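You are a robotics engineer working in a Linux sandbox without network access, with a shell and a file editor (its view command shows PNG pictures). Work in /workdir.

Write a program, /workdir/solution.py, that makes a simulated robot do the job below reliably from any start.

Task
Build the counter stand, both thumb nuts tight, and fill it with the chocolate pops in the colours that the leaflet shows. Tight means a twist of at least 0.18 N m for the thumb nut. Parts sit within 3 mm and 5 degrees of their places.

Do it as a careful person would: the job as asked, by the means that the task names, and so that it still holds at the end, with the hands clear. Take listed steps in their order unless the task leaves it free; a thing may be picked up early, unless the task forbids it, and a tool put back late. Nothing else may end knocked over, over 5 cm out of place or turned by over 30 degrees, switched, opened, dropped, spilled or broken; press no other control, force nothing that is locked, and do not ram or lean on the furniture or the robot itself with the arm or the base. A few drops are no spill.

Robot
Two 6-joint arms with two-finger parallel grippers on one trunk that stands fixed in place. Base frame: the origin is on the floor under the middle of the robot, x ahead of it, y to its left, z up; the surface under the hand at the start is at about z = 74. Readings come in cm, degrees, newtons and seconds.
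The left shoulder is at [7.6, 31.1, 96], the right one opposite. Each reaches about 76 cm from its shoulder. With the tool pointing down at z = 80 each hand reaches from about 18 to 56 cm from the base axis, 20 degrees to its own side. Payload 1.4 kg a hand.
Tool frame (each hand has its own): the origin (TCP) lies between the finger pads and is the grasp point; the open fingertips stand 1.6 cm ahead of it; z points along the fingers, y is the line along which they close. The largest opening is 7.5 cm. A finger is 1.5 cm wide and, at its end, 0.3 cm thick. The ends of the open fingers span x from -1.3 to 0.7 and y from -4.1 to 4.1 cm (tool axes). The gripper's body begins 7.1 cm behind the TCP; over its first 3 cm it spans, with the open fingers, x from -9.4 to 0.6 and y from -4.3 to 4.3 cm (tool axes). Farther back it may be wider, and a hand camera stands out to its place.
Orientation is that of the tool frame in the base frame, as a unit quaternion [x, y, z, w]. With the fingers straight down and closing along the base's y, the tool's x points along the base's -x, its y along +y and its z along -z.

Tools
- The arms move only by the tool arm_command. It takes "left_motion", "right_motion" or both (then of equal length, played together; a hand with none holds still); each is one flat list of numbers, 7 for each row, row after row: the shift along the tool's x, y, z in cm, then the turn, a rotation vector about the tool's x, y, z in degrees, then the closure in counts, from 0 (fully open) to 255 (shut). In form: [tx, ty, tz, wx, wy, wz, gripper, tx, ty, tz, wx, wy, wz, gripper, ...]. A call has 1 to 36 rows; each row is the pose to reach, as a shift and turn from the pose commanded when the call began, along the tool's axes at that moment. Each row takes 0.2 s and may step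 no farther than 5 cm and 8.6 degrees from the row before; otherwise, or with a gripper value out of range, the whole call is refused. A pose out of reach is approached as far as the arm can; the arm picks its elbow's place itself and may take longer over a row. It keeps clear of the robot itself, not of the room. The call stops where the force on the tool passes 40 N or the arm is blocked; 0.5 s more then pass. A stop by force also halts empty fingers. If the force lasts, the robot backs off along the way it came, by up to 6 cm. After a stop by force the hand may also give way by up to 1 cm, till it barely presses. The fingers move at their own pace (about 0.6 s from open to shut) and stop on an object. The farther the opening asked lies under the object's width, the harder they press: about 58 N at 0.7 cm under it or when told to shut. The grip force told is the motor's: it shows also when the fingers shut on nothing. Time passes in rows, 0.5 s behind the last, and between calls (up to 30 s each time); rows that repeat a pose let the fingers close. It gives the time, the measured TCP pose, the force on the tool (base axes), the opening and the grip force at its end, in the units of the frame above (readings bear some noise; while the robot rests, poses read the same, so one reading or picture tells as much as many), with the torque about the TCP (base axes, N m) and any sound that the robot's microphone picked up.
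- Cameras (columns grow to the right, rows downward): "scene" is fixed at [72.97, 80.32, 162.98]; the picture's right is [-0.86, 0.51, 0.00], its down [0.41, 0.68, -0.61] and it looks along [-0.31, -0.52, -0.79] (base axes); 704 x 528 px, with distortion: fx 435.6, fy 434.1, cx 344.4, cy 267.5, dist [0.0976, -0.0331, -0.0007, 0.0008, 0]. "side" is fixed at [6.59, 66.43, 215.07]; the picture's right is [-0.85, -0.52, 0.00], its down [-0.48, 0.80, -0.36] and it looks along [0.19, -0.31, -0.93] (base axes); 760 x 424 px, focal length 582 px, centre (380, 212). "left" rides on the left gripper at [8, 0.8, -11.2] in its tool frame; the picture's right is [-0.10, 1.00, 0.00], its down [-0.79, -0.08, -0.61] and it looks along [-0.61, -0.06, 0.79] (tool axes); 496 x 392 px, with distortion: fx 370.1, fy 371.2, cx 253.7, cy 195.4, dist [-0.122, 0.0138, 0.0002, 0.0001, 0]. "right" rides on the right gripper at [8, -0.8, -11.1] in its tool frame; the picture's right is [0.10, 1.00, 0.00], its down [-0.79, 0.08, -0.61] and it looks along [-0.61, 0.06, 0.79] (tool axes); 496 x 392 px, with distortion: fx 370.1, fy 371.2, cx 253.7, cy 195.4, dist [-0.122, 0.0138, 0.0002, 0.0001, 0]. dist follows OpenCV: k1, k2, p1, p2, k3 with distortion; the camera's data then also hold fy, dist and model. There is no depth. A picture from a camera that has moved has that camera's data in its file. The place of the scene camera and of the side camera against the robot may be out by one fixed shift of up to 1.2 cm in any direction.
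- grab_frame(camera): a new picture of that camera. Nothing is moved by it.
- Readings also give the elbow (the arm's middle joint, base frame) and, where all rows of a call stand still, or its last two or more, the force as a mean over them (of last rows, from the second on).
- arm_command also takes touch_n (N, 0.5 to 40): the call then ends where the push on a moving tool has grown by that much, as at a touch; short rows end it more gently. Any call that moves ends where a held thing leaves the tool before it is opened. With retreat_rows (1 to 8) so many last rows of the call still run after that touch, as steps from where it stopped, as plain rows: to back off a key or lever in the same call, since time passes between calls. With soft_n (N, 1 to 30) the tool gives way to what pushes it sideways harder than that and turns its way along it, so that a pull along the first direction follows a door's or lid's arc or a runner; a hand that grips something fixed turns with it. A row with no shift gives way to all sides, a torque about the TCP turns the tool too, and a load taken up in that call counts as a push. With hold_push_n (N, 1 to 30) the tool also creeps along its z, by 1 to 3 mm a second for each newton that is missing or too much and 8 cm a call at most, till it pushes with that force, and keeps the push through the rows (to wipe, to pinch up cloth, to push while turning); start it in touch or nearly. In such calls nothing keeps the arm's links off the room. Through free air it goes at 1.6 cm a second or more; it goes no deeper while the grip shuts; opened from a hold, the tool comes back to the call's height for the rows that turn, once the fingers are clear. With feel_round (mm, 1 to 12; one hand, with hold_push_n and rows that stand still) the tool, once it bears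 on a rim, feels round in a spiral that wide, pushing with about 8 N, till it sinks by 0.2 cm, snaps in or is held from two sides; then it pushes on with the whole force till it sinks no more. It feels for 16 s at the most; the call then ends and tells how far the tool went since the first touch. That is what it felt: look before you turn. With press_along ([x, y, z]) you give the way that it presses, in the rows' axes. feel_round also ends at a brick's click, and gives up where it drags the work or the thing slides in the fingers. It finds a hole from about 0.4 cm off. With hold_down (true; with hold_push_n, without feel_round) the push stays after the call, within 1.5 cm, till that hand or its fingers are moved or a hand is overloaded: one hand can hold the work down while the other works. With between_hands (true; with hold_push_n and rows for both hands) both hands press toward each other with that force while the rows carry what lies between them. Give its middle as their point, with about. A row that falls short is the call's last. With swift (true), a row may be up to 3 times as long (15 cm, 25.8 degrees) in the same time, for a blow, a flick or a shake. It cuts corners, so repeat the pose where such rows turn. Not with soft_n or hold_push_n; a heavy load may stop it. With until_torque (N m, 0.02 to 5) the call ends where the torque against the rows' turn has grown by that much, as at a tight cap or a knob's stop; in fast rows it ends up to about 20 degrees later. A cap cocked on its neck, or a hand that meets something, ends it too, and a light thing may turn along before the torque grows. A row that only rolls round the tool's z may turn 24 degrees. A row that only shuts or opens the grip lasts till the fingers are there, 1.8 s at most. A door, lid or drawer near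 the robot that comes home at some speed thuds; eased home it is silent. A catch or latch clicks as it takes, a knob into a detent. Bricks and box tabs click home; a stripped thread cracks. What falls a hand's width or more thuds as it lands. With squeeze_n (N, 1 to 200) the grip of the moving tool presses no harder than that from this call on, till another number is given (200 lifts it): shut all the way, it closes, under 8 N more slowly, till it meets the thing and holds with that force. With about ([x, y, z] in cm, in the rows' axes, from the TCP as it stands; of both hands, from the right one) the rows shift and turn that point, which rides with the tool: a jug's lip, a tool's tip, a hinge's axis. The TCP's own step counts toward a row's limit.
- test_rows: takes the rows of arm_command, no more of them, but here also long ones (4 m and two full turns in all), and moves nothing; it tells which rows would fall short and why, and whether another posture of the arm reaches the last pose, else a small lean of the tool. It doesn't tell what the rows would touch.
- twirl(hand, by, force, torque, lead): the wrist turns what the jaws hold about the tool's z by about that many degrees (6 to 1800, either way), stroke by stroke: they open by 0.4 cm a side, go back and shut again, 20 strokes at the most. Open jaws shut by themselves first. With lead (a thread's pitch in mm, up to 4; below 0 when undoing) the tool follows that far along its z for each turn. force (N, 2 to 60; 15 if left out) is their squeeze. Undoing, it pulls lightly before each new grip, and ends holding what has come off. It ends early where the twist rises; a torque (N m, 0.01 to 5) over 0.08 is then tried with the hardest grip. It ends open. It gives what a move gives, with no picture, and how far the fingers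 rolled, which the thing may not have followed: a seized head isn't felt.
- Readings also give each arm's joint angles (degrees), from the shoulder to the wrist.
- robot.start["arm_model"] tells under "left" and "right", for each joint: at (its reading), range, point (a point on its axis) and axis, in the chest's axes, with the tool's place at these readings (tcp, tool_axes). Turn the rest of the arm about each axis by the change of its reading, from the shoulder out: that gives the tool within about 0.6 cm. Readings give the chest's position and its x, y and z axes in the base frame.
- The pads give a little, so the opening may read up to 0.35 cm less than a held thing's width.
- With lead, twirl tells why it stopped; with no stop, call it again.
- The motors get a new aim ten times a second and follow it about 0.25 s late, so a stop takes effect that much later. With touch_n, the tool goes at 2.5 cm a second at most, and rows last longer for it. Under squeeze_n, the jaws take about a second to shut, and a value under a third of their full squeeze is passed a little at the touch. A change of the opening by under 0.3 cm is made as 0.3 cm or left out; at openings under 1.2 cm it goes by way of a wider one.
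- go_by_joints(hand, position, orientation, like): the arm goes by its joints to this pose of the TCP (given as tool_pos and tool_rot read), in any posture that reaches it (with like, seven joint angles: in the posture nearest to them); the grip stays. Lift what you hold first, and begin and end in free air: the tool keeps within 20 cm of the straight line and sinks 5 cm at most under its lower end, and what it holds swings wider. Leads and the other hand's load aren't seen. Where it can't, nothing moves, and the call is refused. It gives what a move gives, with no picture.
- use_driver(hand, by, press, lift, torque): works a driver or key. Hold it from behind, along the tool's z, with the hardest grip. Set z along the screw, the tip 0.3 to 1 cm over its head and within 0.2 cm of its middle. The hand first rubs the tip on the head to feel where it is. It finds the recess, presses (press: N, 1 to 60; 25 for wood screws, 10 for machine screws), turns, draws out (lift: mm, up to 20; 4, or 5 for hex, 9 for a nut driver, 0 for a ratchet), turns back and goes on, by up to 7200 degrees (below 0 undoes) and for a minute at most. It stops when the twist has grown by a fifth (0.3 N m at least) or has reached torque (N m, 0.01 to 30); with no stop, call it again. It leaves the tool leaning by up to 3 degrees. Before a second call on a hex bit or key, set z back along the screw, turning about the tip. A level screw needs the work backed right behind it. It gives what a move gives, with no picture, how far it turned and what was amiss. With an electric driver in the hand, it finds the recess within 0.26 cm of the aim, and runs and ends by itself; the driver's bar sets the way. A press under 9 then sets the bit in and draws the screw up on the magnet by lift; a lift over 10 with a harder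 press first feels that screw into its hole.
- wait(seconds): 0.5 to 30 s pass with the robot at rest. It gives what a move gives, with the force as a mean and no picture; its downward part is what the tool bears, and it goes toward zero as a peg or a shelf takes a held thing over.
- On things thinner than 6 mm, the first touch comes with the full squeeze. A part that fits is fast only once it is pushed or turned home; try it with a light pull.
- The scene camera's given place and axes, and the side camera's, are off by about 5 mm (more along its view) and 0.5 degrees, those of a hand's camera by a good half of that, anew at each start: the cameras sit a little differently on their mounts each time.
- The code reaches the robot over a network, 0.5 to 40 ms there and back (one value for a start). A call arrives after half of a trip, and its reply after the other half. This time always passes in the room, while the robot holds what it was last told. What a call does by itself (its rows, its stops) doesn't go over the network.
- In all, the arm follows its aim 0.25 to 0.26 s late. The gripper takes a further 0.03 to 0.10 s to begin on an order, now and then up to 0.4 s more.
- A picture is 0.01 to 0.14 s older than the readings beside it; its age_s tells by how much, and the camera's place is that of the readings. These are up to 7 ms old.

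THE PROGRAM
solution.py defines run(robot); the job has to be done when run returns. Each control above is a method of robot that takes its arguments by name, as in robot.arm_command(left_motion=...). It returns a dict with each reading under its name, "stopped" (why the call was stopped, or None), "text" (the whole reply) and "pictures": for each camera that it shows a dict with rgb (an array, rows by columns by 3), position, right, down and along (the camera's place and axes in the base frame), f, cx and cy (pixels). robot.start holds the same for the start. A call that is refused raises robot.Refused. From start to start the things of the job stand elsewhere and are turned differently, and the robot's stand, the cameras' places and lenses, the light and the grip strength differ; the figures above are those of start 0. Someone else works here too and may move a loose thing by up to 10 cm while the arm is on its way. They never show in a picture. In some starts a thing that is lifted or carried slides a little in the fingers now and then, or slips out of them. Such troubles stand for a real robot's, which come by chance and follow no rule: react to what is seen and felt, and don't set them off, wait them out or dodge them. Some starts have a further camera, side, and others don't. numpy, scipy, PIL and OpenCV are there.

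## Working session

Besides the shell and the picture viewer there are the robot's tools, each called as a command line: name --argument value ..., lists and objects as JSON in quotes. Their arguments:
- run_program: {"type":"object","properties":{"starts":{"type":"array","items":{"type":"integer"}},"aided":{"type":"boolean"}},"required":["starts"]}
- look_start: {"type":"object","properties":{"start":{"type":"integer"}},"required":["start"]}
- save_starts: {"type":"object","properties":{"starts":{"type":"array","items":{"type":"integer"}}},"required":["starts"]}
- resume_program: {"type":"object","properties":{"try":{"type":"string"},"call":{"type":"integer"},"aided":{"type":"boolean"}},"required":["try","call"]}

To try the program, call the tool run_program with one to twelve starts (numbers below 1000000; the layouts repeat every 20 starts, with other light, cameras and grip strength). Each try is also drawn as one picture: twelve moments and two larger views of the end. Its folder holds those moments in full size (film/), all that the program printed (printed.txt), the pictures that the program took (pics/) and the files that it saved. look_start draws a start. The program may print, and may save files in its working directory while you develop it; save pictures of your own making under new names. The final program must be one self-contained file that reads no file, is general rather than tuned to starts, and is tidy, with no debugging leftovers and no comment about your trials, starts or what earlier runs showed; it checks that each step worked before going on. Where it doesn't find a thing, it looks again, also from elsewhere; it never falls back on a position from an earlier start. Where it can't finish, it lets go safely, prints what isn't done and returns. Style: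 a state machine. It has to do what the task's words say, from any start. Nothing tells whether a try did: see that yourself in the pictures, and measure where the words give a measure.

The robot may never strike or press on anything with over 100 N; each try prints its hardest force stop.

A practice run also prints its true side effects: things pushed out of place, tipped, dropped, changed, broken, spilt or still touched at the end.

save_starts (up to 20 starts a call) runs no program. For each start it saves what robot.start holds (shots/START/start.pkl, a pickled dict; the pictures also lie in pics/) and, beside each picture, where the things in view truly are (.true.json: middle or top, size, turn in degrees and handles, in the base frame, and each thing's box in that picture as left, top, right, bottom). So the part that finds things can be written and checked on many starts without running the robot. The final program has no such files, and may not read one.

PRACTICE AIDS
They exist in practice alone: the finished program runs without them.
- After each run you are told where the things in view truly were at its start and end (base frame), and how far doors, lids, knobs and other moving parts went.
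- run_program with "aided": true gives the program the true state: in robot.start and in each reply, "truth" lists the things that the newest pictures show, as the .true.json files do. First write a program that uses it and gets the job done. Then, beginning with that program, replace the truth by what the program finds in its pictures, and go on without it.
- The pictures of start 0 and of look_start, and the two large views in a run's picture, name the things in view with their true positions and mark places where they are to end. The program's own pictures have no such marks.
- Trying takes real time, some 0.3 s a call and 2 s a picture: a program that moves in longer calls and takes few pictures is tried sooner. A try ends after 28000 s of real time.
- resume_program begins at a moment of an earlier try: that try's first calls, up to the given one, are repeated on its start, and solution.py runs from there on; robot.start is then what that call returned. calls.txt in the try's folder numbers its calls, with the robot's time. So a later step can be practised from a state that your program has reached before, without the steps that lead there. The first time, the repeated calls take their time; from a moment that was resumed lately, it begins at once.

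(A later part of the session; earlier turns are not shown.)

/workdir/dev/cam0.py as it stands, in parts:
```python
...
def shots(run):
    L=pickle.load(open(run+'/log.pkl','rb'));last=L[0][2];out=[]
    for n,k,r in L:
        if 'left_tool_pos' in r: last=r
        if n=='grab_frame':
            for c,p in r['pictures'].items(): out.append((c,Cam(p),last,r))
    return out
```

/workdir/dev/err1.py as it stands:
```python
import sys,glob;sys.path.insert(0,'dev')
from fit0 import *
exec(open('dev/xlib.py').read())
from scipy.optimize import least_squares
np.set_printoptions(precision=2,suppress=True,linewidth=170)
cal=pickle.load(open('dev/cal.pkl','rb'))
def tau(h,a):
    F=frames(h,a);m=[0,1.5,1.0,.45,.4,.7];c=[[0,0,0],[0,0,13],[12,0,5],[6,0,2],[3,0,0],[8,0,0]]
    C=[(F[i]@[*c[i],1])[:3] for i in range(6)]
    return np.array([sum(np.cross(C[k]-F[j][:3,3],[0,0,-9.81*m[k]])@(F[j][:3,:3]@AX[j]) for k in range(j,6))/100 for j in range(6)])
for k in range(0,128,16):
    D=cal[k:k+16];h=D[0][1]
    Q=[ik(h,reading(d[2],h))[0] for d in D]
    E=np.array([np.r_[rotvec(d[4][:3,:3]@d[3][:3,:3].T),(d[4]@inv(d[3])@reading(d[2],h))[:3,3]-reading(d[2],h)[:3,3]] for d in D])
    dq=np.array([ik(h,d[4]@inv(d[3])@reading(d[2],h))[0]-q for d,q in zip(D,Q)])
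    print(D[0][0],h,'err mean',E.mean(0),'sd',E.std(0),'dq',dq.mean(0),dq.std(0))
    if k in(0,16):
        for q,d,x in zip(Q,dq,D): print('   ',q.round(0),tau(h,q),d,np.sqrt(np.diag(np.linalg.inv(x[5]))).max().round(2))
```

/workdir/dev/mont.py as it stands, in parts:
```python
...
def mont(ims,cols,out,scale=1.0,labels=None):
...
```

```bash
cd /workdir; ls; ls dev runs runs/005_start4; wc -l dev/*.py; cat dev/kin.py
```

```text
dev
pics
runs
shots
solution.py
start0
v
dev:
cal.pkl
cam0.py
col.py
err1.py
err2.py
fit0.py
geo1.py
geo2.py
kin.py
mont.py
truth.py
x1.py
x2.py
x3.py
xlib.py
zoom.py

runs:
002_start4
003_start0
004_start15
004_start19
004_start24
004_start4
005_start4

runs/005_start4:
calls.txt
film
film.png
fric.pkl
log.pkl
pics
printed.txt
solution.py
   27 dev/cam0.py
    7 dev/col.py
   18 dev/err1.py
   42 dev/err2.py
   66 dev/fit0.py
   26 dev/geo1.py
   42 dev/geo2.py
   45 dev/kin.py
   10 dev/mont.py
    8 dev/truth.py
   15 dev/x1.py
   20 dev/x2.py
   27 dev/x3.py
   50 dev/xlib.py
   11 dev/zoom.py
  414 total
import numpy as np
from scipy.spatial.transform import Rotation as Ro
SIDE={'left':-1,'right':1}
def rot(v): return Ro.from_rotvec(np.asarray(v,float),degrees=True).as_matrix()
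def rotvec(R): return Ro.from_matrix(R).as_rotvec(degrees=True)
def pose(R,p):
    T=np.eye(4);T[:3,:3]=R;T[:3,3]=p;return T
def inv(T): return pose(T[:3,:3].T,-T[:3,:3].T@T[:3,3])
def unit(v): v=np.asarray(v,float);return v/np.linalg.norm(v)
AX=np.array([[0,0,1],[0,1,0],[0,1,0],[0,1,0],[0,0,1],[1,0,0.]])
OFF=np.array([[0,0,0],[2,0,0],[0,0,26.4],[24.5,0,6.0],[7.4,0,0],[0,0,0.]])
TOOL=pose(np.array([[0,0,1],[0,1,0],[-1,0,0.]]),[16.63,0,-4.4])
def to_int(h,r):
    s=SIDE[h];return np.array([s*r[0],r[1],r[3]-90,r[4],-s*(r[5]-90),s*r[6]])
def to_read(h,a):
    s=SIDE[h];return [s*a[0],a[1],0,a[2]+90,a[3],90-s*a[4],s*a[5]]
def frames(h,a):
    T=pose(np.eye(3),[6,-30*SIDE[h],96]);F=[]
    for i in range(6):
        T=T@pose(rot(AX[i]*a[i]),OFF[i]);F.append(T)
    return F
def fk(h,a): return frames(h,a)[-1]@TOOL
def limits(h):
    lo=np.array([-148,-88,-88,-88,-88,-118.]);hi=np.array([173,118,85,88,88,118.])
    if h=='left': lo[0],hi[0]=-173,148
    return lo,hi
def ik(h,T):
    T=np.asarray(T);R=T[...,:3,:3];p=T[...,:3,3]
    W=p-4.4*R[...,:,0]-16.63*R[...,:,2]-np.array([6,-30*SIDE[h],96])
    a1=np.arctan2(W[...,1],W[...,0]);c,s=np.cos(a1),np.sin(a1)
    loc=lambda v:(v[...,0]*c+v[...,1]*s,-v[...,0]*s+v[...,1]*c,v[...,2])
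    zr,zn,zz=loc(R[...,:,2])
    a5=np.arcsin(np.clip(zn,-1,1));ph=np.arctan2(-zz,zr)
    yr,yn,yz=loc(R[...,:,1]);xr,xn,xz=loc(R[...,:,0])
    a6=np.arctan2(yr*np.sin(ph)+yz*np.cos(ph),-(xr*np.sin(ph)+xz*np.cos(ph)))
    r=np.hypot(W[...,0],W[...,1])-2-7.4*np.cos(ph);z=W[...,2]+7.4*np.sin(ph)
    L1,L2=26.4,np.hypot(24.5,6);d=np.hypot(r,z)
    ce=(d*d-L1*L1-L2*L2)/(2*L1*L2);e=np.arccos(np.clip(ce,-1,1))
    a2=np.arctan2(r,z)-np.arctan2(L2*np.sin(e),L1+L2*np.cos(e))
    a3=e-np.arctan2(24.5,6)
    a4=(ph-a2-a3+np.pi)%(2*np.pi)-np.pi
    return np.degrees(np.stack([a1,a2,a3,a4,a5,a6],-1)),L1+L2-d
def reading(r,h): return pose(Ro.from_quat(r[h+'_tool_rot']).as_matrix(),r[h+'_tool_pos'])
def tool(p,z,x):
    z=unit(z);x=unit(np.asarray(x,float)-z*np.dot(x,z));return pose(np.c_[x,np.cross(z,x),z],p)
```

```bash
cd /workdir; cat dev/xlib.py; cat dev/x3.py; cat dev/cam0.py dev/col.py dev/mont.py dev/truth.py
```

```text
import pickle,time
class X:
    def __init__(s,robot):
        s.robot=robot;s.r=robot.start;s.log=[('start',{},robot.start)]
        s.cmd={h:reading(s.r,h) for h in SIDE};s.grip={h:0 for h in SIDE}
    def call(s,name,**k):
        t=time.time()
        r=getattr(s.robot,name)(**k)
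        r=dict(r); r['wall']=time.time()-t; r['cmd']={h:s.cmd[h].copy() for h in SIDE}
        s.log.append((name,k,r))
        if 'left_tool_pos' in r: s.r=r
        return r
    def save(s,f='log.pkl'): pickle.dump(s.log,open(f,'wb'))
    def rows(s,h,Ts,grips=None,**k):
        I=inv(s.cmd[h]);rows=[]
        for i,T in enumerate(Ts):
            D=I@T;rows+=[*map(float,D[:3,3]),*map(float,rotvec(D[:3,:3])),s.grip[h] if grips is None else grips[i]]
        if grips is not None: s.grip[h]=grips[-1]
        s.cmd[h]=Ts[-1]
        return s.call('arm_command',**{h+'_motion':rows},**k)
    def line(s,A,B,step=3,ang=7):
        w=rotvec(A[:3,:3].T@B[:3,:3]);n=max(1,int(np.ceil(max(np.linalg.norm(B[:3,3]-A[:3,3])/step,np.linalg.norm(w)/ang))))
        return [pose(A[:3,:3]@rot(w*f),A[:3,3]+(B[:3,3]-A[:3,3])*f) for f in np.arange(1,n+1)/n]
    def go(s,h,T,step=3,ang=7,hold=1,**k):
        L=s.line(s.cmd[h],T,step,ang)+[T]*hold
        while L:
            r=s.rows(h,L[:36],**k);L=L[36:]
            if r['stopped']: break
        return r
    def setgrip(s,h,g,**k): return s.rows(h,[s.cmd[h]],[g],**k)
    def rep(s,h,tag=''):
        T=reading(s.r,h);C=s.cmd[h]
        print(tag,h,'t',s.r['clock'],'pos',T[:3,3].round(2),'err',(T[:3,3]-C[:3,3]).round(2),rotvec(T[:3,:3]@C[:3,:3].T).round(1),'dq',(to_int(h,s.r[h+'_joint angles'])-ik(h,C)[0]).round(2),'F',s.r[h+'_wrist_force'],s.r[h+'_moment'],'gap',s.r[h+'_finger_gap'],s.r[h+'_gripper_force'],s.r['stopped'])
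np.set_printoptions(precision=2,suppress=True,linewidth=200)
def ok(h,T,m=4):
    a,sl=ik(h,T);lo,hi=limits(h);return sl>0.3 and (a>lo+m).all() and (a<hi-m).all()
def jpath(h,A,B,step=4,ang=8):
    a,b=ik(h,A)[0],ik(h,B)[0]
    for n in range(1,200):
        L=[fk(h,a+(b-a)*f) for f in np.arange(n+1)/n]
        if all(np.linalg.norm(p[:3,3]-q[:3,3])<step and np.linalg.norm(rotvec(p[:3,:3].T@q[:3,:3]))<ang for p,q in zip(L,L[1:])): return L[1:]
def goj(x,h,T,hold=1):
    L=jpath(h,x.cmd[h],T)+[T]*hold
    while L:
        r=x.rows(h,L[:36]);L=L[36:]
    return r
def camT(h):
    s=-SIDE[h];R=np.array([[-.0985*s,-.787,-.609],[.995,-.078*s,-.06*s],[0,-.612,.791]]);u,_,v=np.linalg.svd(R)
    return pose(u@v,[8.04,.8*s,-11.15])
def thing(r,name): return [t for t in r['truth'] if name in t['name']]
def run(robot):
    x=X(robot);rng=np.random.default_rng(1)
    goj(x,'left',tool([36,25,90],[.3,0,-1],[-1,0,0]))
    h='left';a0=ik(h,x.cmd[h])[0];a=a0.copy();D=[]
    for k in range(70):
        a=a+rng.normal(0,[.25,.6,1.5][k%3],6)-.1*(a-a0)
        n=[1,1,3,6][k%4];A=ik(h,x.cmd[h])[0]
        x.rows(h,[fk(h,A+(a-A)*f) for f in np.arange(1,n+1)/n])
        D.append((a.copy(),ik(h,reading(x.r,h))[0],n))
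        if k%10==9:
            x.call('wait',seconds=1.0);D.append((a.copy(),ik(h,reading(x.r,h))[0],0))
    pickle.dump(D,open('fric.pkl','wb'))
    def look(eye,at):
        best=None
        for az in range(0,360,10):
            z=unit(np.array(at)-eye);u=unit(np.cross(z,[np.cos(np.radians(az)),np.sin(np.radians(az)),.01]))
            T=pose(np.c_[u,np.cross(z,u),z],eye)@inv(camT('right'))@pose(np.eye(3),[0,0,0])
            if ok('right',T):
                c=abs(ik('right',T)[0][3:]).max()
                if best is None or c<best[0]: best=(c,T)
        return best[1]
    goj(x,'right',look(np.array([28,-8,100.]),[40,26,86]))
    for g,(z,xx) in [(0,([0,0,-1],[-1,0,0])),(0,([0,0,-1],[-1,-1,0])),(0,([0,0,-1],[0,-1,0])),(155,([0,0,-1],[-1,0,0])),(155,([0,0,-1],[0,-1,0])),(155,([0,0,-1],[0,1,0])),(155,([0,-1,-.2],[0,0,-1])),(155,([0,-1,-.2],[-1,0,0])),(155,([.3,-.7,-.7],[-1,0,0])),(155,([1,-.3,-.3],[0,0,-1]))]:
        T=tool([42 if z[0]==1 else 36,20,88 if z[2]<-.5 else 95],z,xx)
        if not ok(h,T): print('no',z,xx);continue
        x.setgrip(h,g);goj(x,h,T);x.call('grab_frame',camera='right');x.call('grab_frame',camera='scene')
    x.save()
import numpy as np,cv2,pickle
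from kin import *
class Cam:
    def __init__(s,p):
        s.rgb=p['rgb'];R=np.c_[p['right'],p['down'],p['along']];u,_,v=np.linalg.svd(R)
        s.T=pose(u@v,p['position']);s.f=np.array([p['f'],p.get('fy',p['f'])]);s.c=np.array([p['cx'],p['cy']])
        s.dist=np.array(p.get('dist',np.zeros(5)),float)
    def proj(s,P,T=None):
        T=s.T if T is None else T
        q=(np.asarray(P,float)-T[:3,3])@T[:3,:3];n=q[...,:2]/q[...,2:];x,y=n[...,0],n[...,1];r=x*x+y*y
        k1,k2,p1,p2,k3=s.dist;g=1+r*(k1+r*(k2+r*k3))
        return np.stack([x*g+2*p1*x*y+p2*(r+2*x*x),y*g+p1*(r+2*y*y)+2*p2*x*y],-1)*s.f+s.c
    def ray(s,uv,T=None):
        T=s.T if T is None else T
        K=np.array([[s.f[0],0,s.c[0]],[0,s.f[1],s.c[1]],[0,0,1]])
        n=cv2.undistortPointsIter(np.asarray(uv,float).reshape(-1,1,2),K,s.dist,None,None,(3,20,1e-6)).reshape(-1,2)
        return np.c_[n,np.ones(len(n))]@T[:3,:3].T
    def hit(s,uv,z,T=None):
        T=s.T if T is None else T
        d=s.ray(uv,T);return T[:3,3]+d*((z-T[2,3])/d[:,2])[:,None]
def shots(run):
    L=pickle.load(open(run+'/log.pkl','rb'));last=L[0][2];out=[]
    for n,k,r in L:
        if 'left_tool_pos' in r: last=r
        if n=='grab_frame':
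            for c,p in r['pictures'].items(): out.append((c,Cam(p),last,r))
    return out
import numpy as np,cv2
def chroma(rgb,sig=0.7):
    f=cv2.GaussianBlur(rgb.astype(np.float32),(0,0),sig)+6
    l=np.log(f);return l[...,0]-l[...,1],l[...,2]-l[...,1],l.mean(-1)
def table_ref(rgb):
    a,b,v=chroma(rgb,1.5);m=(a<-.08)&(a>-.6)&(b>-.45)&(b<.15)&(v>4.1)
    return np.median(a[m]),np.median(b[m]),np.median(v[m]),m.mean()
import cv2,numpy as np,sys
def mont(ims,cols,out,scale=1.0,labels=None):
    ims=[cv2.resize(i,None,fx=scale,fy=scale,interpolation=cv2.INTER_CUBIC if scale>1 else cv2.INTER_AREA) for i in ims]
    h=max(i.shape[0] for i in ims);w=max(i.shape[1] for i in ims)
    rows=(len(ims)+cols-1)//cols
    M=np.zeros((rows*h,cols*w,3),np.uint8)
    for k,i in enumerate(ims):
        M[(k//cols)*h:(k//cols)*h+i.shape[0],(k%cols)*w:(k%cols)*w+i.shape[1]]=i
        if labels: cv2.putText(M,str(labels[k]),((k%cols)*w+4,(k//cols)*h+16),0,0.55,(0,255,255),1,cv2.LINE_AA)
    cv2.imwrite(out,M)
import json,glob,pickle,numpy as np
def things(s):
    T=[]
    for f in sorted(glob.glob(f'/workdir/shots/{s}/pics/*.true.json')):
        for t in json.load(open(f))['things']:
            if not any(t['name']==u['name'] and t['centre']==u['centre'] for u in T): T.append(t)
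    return T
def start(s): return pickle.load(open(f'/workdir/shots/{s}/start.pkl','rb'))
```

```bash
cd /workdir; cat dev/fit0.py dev/err2.py; cd dev; python -c "
import pickle,numpy as np
np.set_printoptions(precision=2,suppress=True,linewidth=200)
D=pickle.load(open('../runs/005_start4/fric.pkl','rb'))
pc=None
for c,m,n in D[:50]:
    if pc is not None: print(n,'dcmd',c-pc,'dmeas',m-pm,'err',m-c)
    pc,pm=c,m
"
```

```text
import numpy as np,cv2
from cam0 import *
from col import *
def sig(x): return 1/(1+np.exp(-np.clip(x,-30,30)))
def maps(c):
    a,b,v=chroma(c.rgb);t=table_ref(c.rgb);a=a-t[0];b=b-t[1];v=v-t[2]
    c.table=sig((.12-a)/.02)*sig((b+.2)/.04)*sig((.12-b)/.03)*sig((v+.85)/.08)
    c.brass=sig((-.55-b)/.06)*sig((a-.1)/.04)
    c.wood=sig((a-.27)/.03)*sig((-.08-b)/.03)*sig((b+.55)/.06)*sig((v+.9)/.1)
    c.f32=c.rgb.astype(np.float32)
def box(h,z0,z1,r=0): return np.array([[x*(h[0]-r),y*(h[1]-r),z] for x in(-1,1) for y in(-1,1) for z in(z0+r,z1-r)])
def cyl(x,y,r,z0,z1,n=20):
    t=np.arange(n)*2*np.pi/n;r=r*(1+.5*(1/np.cos(np.pi/n)-1)*1.3)
    return np.array([[x+r*np.cos(a),y+r*np.sin(a),z] for z in(z0,z1) for a in t])
def outline(V,T,spacing):
    q=(V-T[:3,3])@T[:3,:3];q[:,2]=np.maximum(q[:,2],1);H=cv2.convexHull((q[:,:2]/q[:,2:]).astype(np.float32)*100,returnPoints=False)[:,0]
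    W=[];N=[];mid=V.mean(0)
    for i,j in zip(H,np.roll(H,-1)):
        n=np.cross(V[i]-T[:3,3],V[j]-T[:3,3]);n/=np.linalg.norm(n)+1e-12
        if n@(mid-V[i])>0:n=-n
        k=max(1,int(np.linalg.norm(V[i]-V[j])/spacing))
        for f in (np.arange(k)+.5)/k: W.append((i,j,f));N.append(n)
    W=np.array(W);return (W[:,0].astype(int),W[:,1].astype(int),W[:,2:]),np.array(N)
def pts(V,W,N,r): return V[W[0]]*(1-W[2])+V[W[1]]*W[2]+N*r
def samp(im,uv): return cv2.remap(im,uv[...,0].astype(np.float32),uv[...,1].astype(np.float32),cv2.INTER_LINEAR,borderValue=0)
def find(c,T,P,N,ins,out,reach):
    uv=c.proj(P,T);n=c.proj(P+.05*N,T)-uv;n/=np.linalg.norm(n,axis=1)[:,None]
    t=np.arange(-reach-4,reach+4.01,.5);G=uv[:,None]+n[:,None]*t[:,None]
    I,O,C=samp(ins,G),samp(out,G),samp(c.f32,G)
    k=np.arange(8,len(t)-8)
    s=(I[:,k-3]+I[:,k-5])*(O[:,k+3]+O[:,k+5])/4
    g=np.linalg.norm(C[:,k+2]-C[:,k-2],axis=-1)
    b=np.argmax(s*(g+5)*(1-.3*(t[k]/reach)**2),1);r=np.arange(len(P));kk=k[b]
    ci=(C[r,kk-4]+C[r,kk-5])/2;co=(C[r,kk+4]+C[r,kk+5])/2;d=ci-co
    w=np.stack([((C[r,kk+j]-co)*d).sum(1)/((d*d).sum(1)+1e-6) for j in range(-3,4)],1)
    off=t[kk]+.5*(np.clip(w,-.2,1.2).sum(1)-3.5)
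    z=((P-T[:3,3])@T[:3,:3]);good=(s[r,b]>.4)&(z[:,2]>3)&(np.abs(z[:,:2]/z[:,2:]).max(1)<.9)
    return uv+n*off[:,None],n,good
def twist(d): return pose(rot(d[:3]),d[3:])
def base_model(g):
    M=[(box([g['w'],g['l']],0,g['t'],g['r']),g['r'],'wood','table',.5)]
    for k in range(-2,3): M.append((cyl(g['sx'],k*g['sp'],g['sr'],g['t'],g['sh']),0,'brass','nb',.3))
    return M
G0=dict(w=7,l=15,t=2,r=.15,sx=-4,sp=5.4,sr=.7,sh=3.6)
def gather(c,T,M,reach):
    c.nb=c.wood+c.table;O=[]
    for V,r,i,o,sp in M:
        W,N=outline(V,T,sp);P=pts(V,W,N,r);uv,n,good=find(c,T,P,N,getattr(c,i),getattr(c,o),reach)
        O.append(((W[0][good],W[1][good],W[2][good]),N[good],uv[good],n[good]))
    return O
def resid(c,T,M,O): return np.concatenate([((c.proj(pts(V,W,N,r),T)-uv)*n).sum(1) for (V,r,*_),(W,N,uv,n) in zip(M,O)])
def coarse(c,T,M):
    im=np.zeros(c.rgb.shape[:2],np.float32);pad=50;big=cv2.copyMakeBorder(im,pad,pad,pad,pad,0)
    V,r,*_=M[0];W,N=outline(V,T,.5);uv=c.proj(pts(V,W,N,r),T)
    cv2.fillPoly(big,[(uv+pad).astype(np.int32)],1)
    R=cv2.matchTemplate(big,(c.wood+c.brass-c.table).astype(np.float32),cv2.TM_CCORR);_,_,_,l=cv2.minMaxLoc(R)
    d=pad-np.array(l);return T@twist([np.degrees(d[1]/370),-np.degrees(d[0]/370),0,0,0,0])
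def solve(c,T0,M,T=None):
    T=coarse(c,T0,M) if T is None else T
    for reach in (14,8,4,3,2):
        O=gather(c,T,M,reach)
        for it in range(3):
            r=resid(c,T,M,O);J=np.stack([(resid(c,T@twist(e*.01),M,O)-r)/.01 for e in np.eye(6)],1)
            w=1/(1+(r/(reach*.25))**2);D=inv(T0)@T;p=np.r_[rotvec(D[:3,:3]),D[:3,3]];Pi=np.diag([1/3**2]*3+[1/1.5**2]*3)
            H=J.T@(J*w[:,None])+Pi;T=T@twist(-np.linalg.solve(H,J.T@(w*r)+Pi@p))
    return T,O,r,H
import sys,glob;sys.path.insert(0,'dev')
src=open('dev/err1.py').read();exec(src[:src.index('for k in range(0,128')])
from scipy.optimize import minimize
def tw(F,C):
    # effect of a twist (deg,cm) in frame F on a twist in frame C
    D=inv(C)@F;R,p=D[:3,:3],D[:3,3];A=np.zeros((6,6));A[:3,:3]=R;A[3:,3:]=R
    A[3:,:3]=np.cross(p,R.T).T*np.pi/180;return A
sets=[]
for k in range(0,128,16):
    D=cal[k:k+16];h=D[0][1];rows=[];prev=np.array([-20*SIDE[h],-5,5,80,0,0])
    for d in D:
        T=reading(d[2],h);a=ik(h,T)[0];F=frames(h,a);C=T@camT(h);E=inv(C)@d[4];y=np.r_[rotvec(E[:3,:3]),E[:3,3]]
        A=[tw(f,C) for f in F];J=np.stack([A[j][:,:3]@AX[j] for j in range(6)],1);t=tau(h,a);sg=np.clip((a-prev)/1.0,-1,1);prev=a
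        W=tw(T,C);B0=tw(pose(np.eye(3),F[0][:3,3]),C)
        f={'off123':J[:,:3],'off456':J[:,3:],'flex23':(J*t)[:,1:3],'flex45':(J*t)[:,3:5],'gain':J*a/57,'sin':np.c_[J*np.sin(np.radians(a)),J*np.cos(np.radians(a))],
           'back123':(J*sg)[:,:3],'back456':(J*sg)[:,3:],'gsign':(J*np.sign(t))[:,3:5],'camr':np.eye(6)[:,:3],'camt':np.eye(6)[:,3:],'toolr':W[:,:3],'toolt':W[:,3:],
           'linkr':np.hstack([x[:,:3] for x in A]),'linkt':np.hstack([x[:,3:] for x in A]),'baser':B0[:,:3],'baset':B0[:,3:]}
        rows.append((y,f,np.linalg.inv(d[5]),J,np.linalg.inv(W)))
    sets.append(rows)
names=list(sets[0][0][1])
pre=[]
from scipy.linalg import block_diag
for rows in sets:
    y=np.concatenate([r[0] for r in rows]);K=[]
    for n in names: X_=np.vstack([r[1][n] for r in rows]);K.append(X_@X_.T)
    K.append(block_diag(*[r[2] for r in rows]));K.append(block_diag(*[r[3][:,:3]@r[3][:,:3].T for r in rows]));K.append(block_diag(*[r[3][:,3:]@r[3][:,3:].T for r in rows]))
    pre.append((y,np.array(K)))
allN=names+['vision','n123','n456']
def nll(p):
    s=np.exp(2*p);v=0;g=np.zeros(len(p))
    for y,K in pre:
        S=np.tensordot(s,K,1);Si=np.linalg.inv(S);al=Si@y;v+=.5*y@al+.5*np.linalg.slogdet(S)[1]
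        g+=s*np.einsum('ij,kij->k',Si-np.outer(al,al),K)
    return v,g
r=minimize(nll,np.log(np.full(len(allN),.3)),jac=True,method='L-BFGS-B',bounds=[(-6,3)]*len(allN))
print(r.fun,{n:round(float(np.exp(v)),3) for n,v in zip(allN,r.x)})
s=np.exp(2*r.x)
for (y,K),rows in zip(pre,sets):
    S=np.tensordot(s,K,1);Si=np.linalg.inv(S);al=Si@y;E=[]
    for i in range(16):
        q=slice(6*i,6*i+6);E.append(rows[i][4]@np.linalg.solve(Si[q,q],al[q]))
    print('loo',np.std(E,0),{n:(s[j]*np.vstack([r_[1][n] for r_ in rows]).T@al).round(2).tolist() for j,n in enumerate(names) if n in('off123','off456','flex23','flex45','camt','back456','back123')})
1 dcmd [-0.33  0.33  0.21  0.21 -0.01  0.32] dmeas [-0.44  0.39  0.14  0.37  0.41 -0.17] err [-0.15  0.03  0.04 -0.1   0.18 -0.33]
3 dcmd [-1.08 -0.3  -0.75  0.91  0.04 -0.48] dmeas [-0.73 -0.06 -0.85  1.11 -0.17  0.05] err [ 0.19  0.27 -0.06  0.1  -0.03  0.2 ]
6 dcmd [-0.06 -0.09  0.05 -0.15  0.3   0.26] dmeas [-0.21 -0.07  0.05 -0.15  0.32 -0.16] err [ 0.04  0.28 -0.06  0.09 -0.01 -0.22]
1 dcmd [-1.49 -1.15 -0.06 -0.32  0.07  0.11] dmeas [-1.4  -1.15 -0.06 -0.43 -0.01  0.39] err [ 0.13  0.28 -0.05 -0.02 -0.1   0.06]
1 dcmd [ 3.46 -1.57 -0.52  3.03  0.91  0.96] dmeas [ 3.35 -1.6  -0.4   3.14  0.68  0.87] err [ 0.02  0.24  0.07  0.08 -0.32 -0.03]
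3 dcmd [-0.19 -0.16  0.14 -0.31 -0.46 -0.3 ] dmeas [-0.13 -0.16  0.05 -0.16 -0.28 -0.05] err [ 0.08  0.24 -0.02  0.24 -0.14  0.22]
6 dcmd [-0.08 -0.29  0.03 -0.25 -0.09 -0.4 ] dmeas [-0.05 -0.11 -0.19 -0.19 -0.11 -0.28] err [ 0.11  0.42 -0.24  0.29 -0.16  0.34]
1 dcmd [ 0.86  1.64  0.56 -1.51  1.   -0.81] dmeas [ 0.74  0.73  0.88 -1.93  0.89 -0.86] err [-0.01 -0.48  0.07 -0.13 -0.27  0.29]
1 dcmd [ 0.1  -0.13  0.25 -0.13 -0.51 -0.06] dmeas [-0.17 -0.04  0.02  0.02 -0.04 -0.29] err [-0.28 -0.4  -0.16  0.03  0.2   0.06]
0 dcmd [0. 0. 0. 0. 0. 0.] dmeas [ 0.14 -0.01  0.08 -0.08 -0.03  0.02] err [-0.14 -0.4  -0.08 -0.05  0.17  0.08]
3 dcmd [-0.1   0.31 -0.59 -0.78 -0.03 -0.25] dmeas [-0.13  0.75 -0.42 -0.45 -0.04 -0.25] err [-0.17  0.04  0.08  0.28  0.16  0.08]
6 dcmd [ 0.23  1.26 -2.41  0.34  1.69 -0.39] dmeas [ 0.38  1.42 -2.69  0.4   1.21 -0.43] err [-0.02  0.2  -0.19  0.34 -0.32  0.04]
1 dcmd [-0.34  0.18  0.36  0.15 -0.4  -0.28] dmeas [-0.12 -0.11  0.26 -0.07 -0.2  -0.16] err [ 0.2  -0.1  -0.29  0.12 -0.12  0.16]
1 dcmd [-0.17 -0.29  0.73  0.03 -1.25 -0.6 ] dmeas [-0.29 -0.05  0.94 -0.09 -0.94 -0.58] err [ 0.09  0.15 -0.08 -0.    0.19  0.18]
3 dcmd [ 1.24  1.02 -0.77 -0.09  0.52  0.88] dmeas [ 1.    0.9  -0.74  0.1   0.29  0.57] err [-0.14  0.02 -0.06  0.19 -0.03 -0.13]
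6 dcmd [ 0.01 -0.03  0.24 -0.15  0.06 -0.47] dmeas [ 0.07 -0.03  0.02 -0.1   0.03 -0.15] err [-0.08  0.03 -0.28  0.24 -0.06  0.18]
1 dcmd [-0.3  -0.07 -0.61  0.13 -0.6   0.66] dmeas [-0.13  0.01 -0.25  0.16 -0.48  0.26] err [ 0.08  0.12  0.08  0.26  0.06 -0.22]
1 dcmd [-0.37  0.92  2.13  0.49 -1.46 -2.2 ] dmeas [-0.26  0.91  1.72  0.2  -1.49 -1.7 ] err [ 0.2   0.11 -0.33 -0.03  0.03  0.29]
3 dcmd [ 0.29 -0.21 -0.08 -0.09 -0.05  0.51] dmeas [ 0.18  0.03 -0.02  0.21 -0.07  0.05] err [ 0.09  0.34 -0.27  0.28  0.01 -0.17]
6 dcmd [-0.16 -0.15 -0.33  0.16 -0.62  0.64] dmeas [-0.13 -0.27  0.06 -0.13 -0.59  0.61] err [ 0.11  0.22  0.12 -0.01  0.03 -0.2 ]
0 dcmd [0. 0. 0. 0. 0. 0.] dmeas [ 0.02 -0.    0.   -0.   -0.    0.02] err [ 0.13  0.22  0.13 -0.01  0.03 -0.19]
1 dcmd [ 2.13 -2.43 -3.57  0.79  3.89 -1.32] dmeas [ 1.64 -2.54 -3.54  0.8   3.74 -1.01] err [-0.35  0.11  0.15 -0.   -0.12  0.13]
1 dcmd [-0.69  0.25  0.28 -0.34 -0.41  0.44] dmeas [-0.29  0.05  0.02 -0.19 -0.05  0.06] err [ 0.05 -0.09 -0.11  0.16  0.24 -0.26]
3 dcmd [-0.55  0.24  0.36 -0.69 -0.47 -0.3 ] dmeas [-0.41  0.25  0.5  -0.98 -0.72  0.05] err [ 0.18 -0.08  0.03 -0.14 -0.01  0.1 ]
6 dcmd [-0.24 -1.63 -1.21  2.07 -0.31  0.22] dmeas [-0.45 -1.05 -1.32  2.37 -0.02 -0.1 ] err [-0.02  0.5  -0.07  0.15  0.29 -0.21]
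1 dcmd [-0.1   0.11  0.49 -0.21 -0.13 -0.01] dmeas [-0.01 -0.36  0.72 -0.57 -0.48  0.26] err [ 0.07  0.04  0.16 -0.2  -0.06  0.06]
1 dcmd [ 0.28 -0.15 -0.14 -0.84 -0.42  1.25] dmeas [ 0.18  0.07 -0.57 -0.04 -0.36  0.95] err [-0.04  0.26 -0.27  0.6   0.01 -0.24]
3 dcmd [-2.01  0.46 -2.69 -0.22  1.2  -0.2 ] dmeas [-1.89  0.19 -2.53 -0.53  1.28 -0.12] err [ 0.08 -0.   -0.1   0.28  0.08 -0.16]
6 dcmd [-0.2   0.23  0.96 -0.03  0.23  0.22] dmeas [-0.36  0.24  0.88 -0.23  0.36  0.14] err [-0.08  0.   -0.18  0.08  0.21 -0.25]
1 dcmd [-0.38  0.07  0.64 -0.12 -0.31  0.25] dmeas [-0.24  0.08  0.51 -0.06 -0.5   0.45] err [ 0.06  0.01 -0.31  0.15  0.02 -0.05]
1 dcmd [-2.49  1.39 -0.24 -1.94  0.7   2.1 ] dmeas [-2.62  1.35 -0.   -1.95  0.7   1.53] err [-0.07 -0.03 -0.07  0.14  0.02 -0.61]
0 dcmd [0. 0. 0. 0. 0. 0.] dmeas [ 0.06 -0.03  0.01 -0.01 -0.16  0.14] err [-0.01 -0.06 -0.07  0.13 -0.13 -0.47]
3 dcmd [ 0.39  0.04  0.41  0.73 -0.11 -0.37] dmeas [ 0.17  0.11  0.1   0.51  0.08 -0.09] err [-0.23  0.01 -0.38 -0.1   0.06 -0.19]
6 dcmd [-0.24  0.05 -0.33  0.04 -0.59  0.69] dmeas [-0.12  0.14 -0.02  0.32 -0.19  0.63] err [-0.11  0.1  -0.07  0.18  0.46 -0.25]
1 dcmd [ 1.69 -4.07  0.7  -2.49  1.41  0.13] dmeas [ 1.58 -4.17  0.89 -2.71  0.78  0.35] err [-0.23  0.    0.13 -0.05 -0.17 -0.03]
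1 dcmd [ 0.22  0.14  1.02  0.69 -0.67 -0.04] dmeas [ 0.43  0.15  0.72  0.84 -0.6  -0.18] err [-0.02  0.01 -0.17  0.1  -0.1  -0.17]
3 dcmd [-0.35  0.37 -0.29  1.24 -0.91 -0.3 ] dmeas [-0.22  0.12  0.08  0.75 -0.81 -0.1 ] err [ 0.11 -0.24  0.21 -0.39  0.01  0.04]
6 dcmd [ 0.85 -0.62  0.14 -0.85 -0.44 -1.85] dmeas [ 0.56 -0.28 -0.01 -0.51 -0.44 -1.63] err [-0.18  0.11  0.06 -0.05  0.01  0.27]
1 dcmd [-0.1   0.36  0.4   0.09 -0.27  0.28] dmeas [-0.11  0.28  0.15  0.29 -0.1  -0.04] err [-0.18  0.03 -0.19  0.14  0.18 -0.05]
1 dcmd [-0.18  0.29  0.04 -0.25 -0.93  0.37] dmeas [ 0.12  0.09  0.39 -0.54 -1.03  0.25] err [ 0.11 -0.18  0.16 -0.15  0.08 -0.18]
3 dcmd [-1.68 -0.77  0.98  0.7  -0.68 -3.01] dmeas [-1.72 -0.38  0.89  0.72 -0.68 -2.72] err [ 0.08  0.22  0.07 -0.12  0.08  0.1 ]
6 dcmd [ 0.31  0.49 -0.01  0.22 -0.18  0.04] dmeas [ 0.2   0.17 -0.13  0.29 -0.24  0.03] err [-0.03 -0.1  -0.04 -0.06  0.03  0.09]
0 dcmd [0. 0. 0. 0. 0. 0.] dmeas [-0.   -0.02  0.02  0.    0.   -0.  ] err [-0.03 -0.12 -0.02 -0.06  0.03  0.08]
1 dcmd [ 0.23  0.27  0.46 -0.96  1.1  -0.04] dmeas [ 0.11  0.28  0.4  -0.71  0.97 -0.15] err [-0.15 -0.11 -0.09  0.19 -0.09 -0.03]
1 dcmd [-2.16  1.28 -0.24  0.59 -0.61  0.23] dmeas [-1.95  1.31 -0.08  0.25 -0.2   0.19] err [ 0.06 -0.08  0.07 -0.14  0.32 -0.07]
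3 dcmd [ 0.43  0.03  0.49 -0.08 -0.26  0.32] dmeas [ 0.28 -0.08  0.77 -0.29 -0.4   0.07] err [-0.09 -0.2   0.35 -0.35  0.17 -0.32]
6 dcmd [ 0.59  0.08 -0.25  0.42 -1.07 -0.35] dmeas [ 0.71  0.26 -0.48  0.68 -1.33  0.1 ] err [ 0.03 -0.02  0.12 -0.1  -0.09  0.13]
1 dcmd [ 0.32 -1.83  0.34 -0.08  1.44 -1.07] dmeas [ 0.24 -1.65  0.12  0.01  1.33 -0.98] err [-0.04  0.16 -0.1  -0.01 -0.21  0.21]
1 dcmd [ 0.08  0.48 -0.35  0.79 -0.23  0.23] dmeas [ 0.09  0.27 -0.13  0.58 -0.07  0.05] err [-0.03 -0.04  0.12 -0.22 -0.05  0.04]
```

View /workdir/start0/pics/000_scene.png

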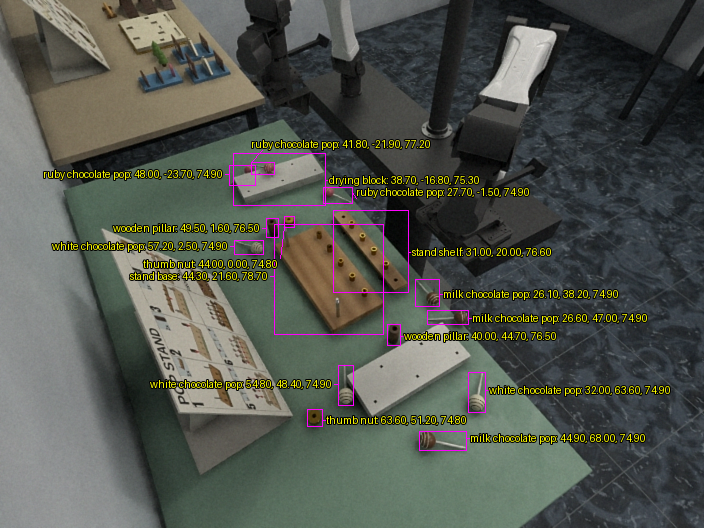

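```bash
cd /workdir/dev; python -c "
from cam0 import *
from mont import mont
S=shots('../runs/005_start4')
print(len(S),[s[0] for s in S])
ims=[cv2.cvtColor(np.clip((s[1].rgb/255.)**.6*255,0,255).astype(np.uint8),cv2.COLOR_RGB2BGR) for s in S if s[0]=='right']
mont(ims,3,'../v/a.png',1.2,list(range(len(ims))))
"; tail -n 8 ../runs/005_start4/printed.txt | cut -c1-300
```

```text
16 ['right', 'scene', 'right', 'scene', 'right', 'scene', 'right', 'scene', 'right', 'scene', 'right', 'scene', 'right', 'scene', 'right', 'scene']
no [0, -1, -0.2] [0, 0, -1]
no [0, -1, -0.2] [-1, 0, 0]
```

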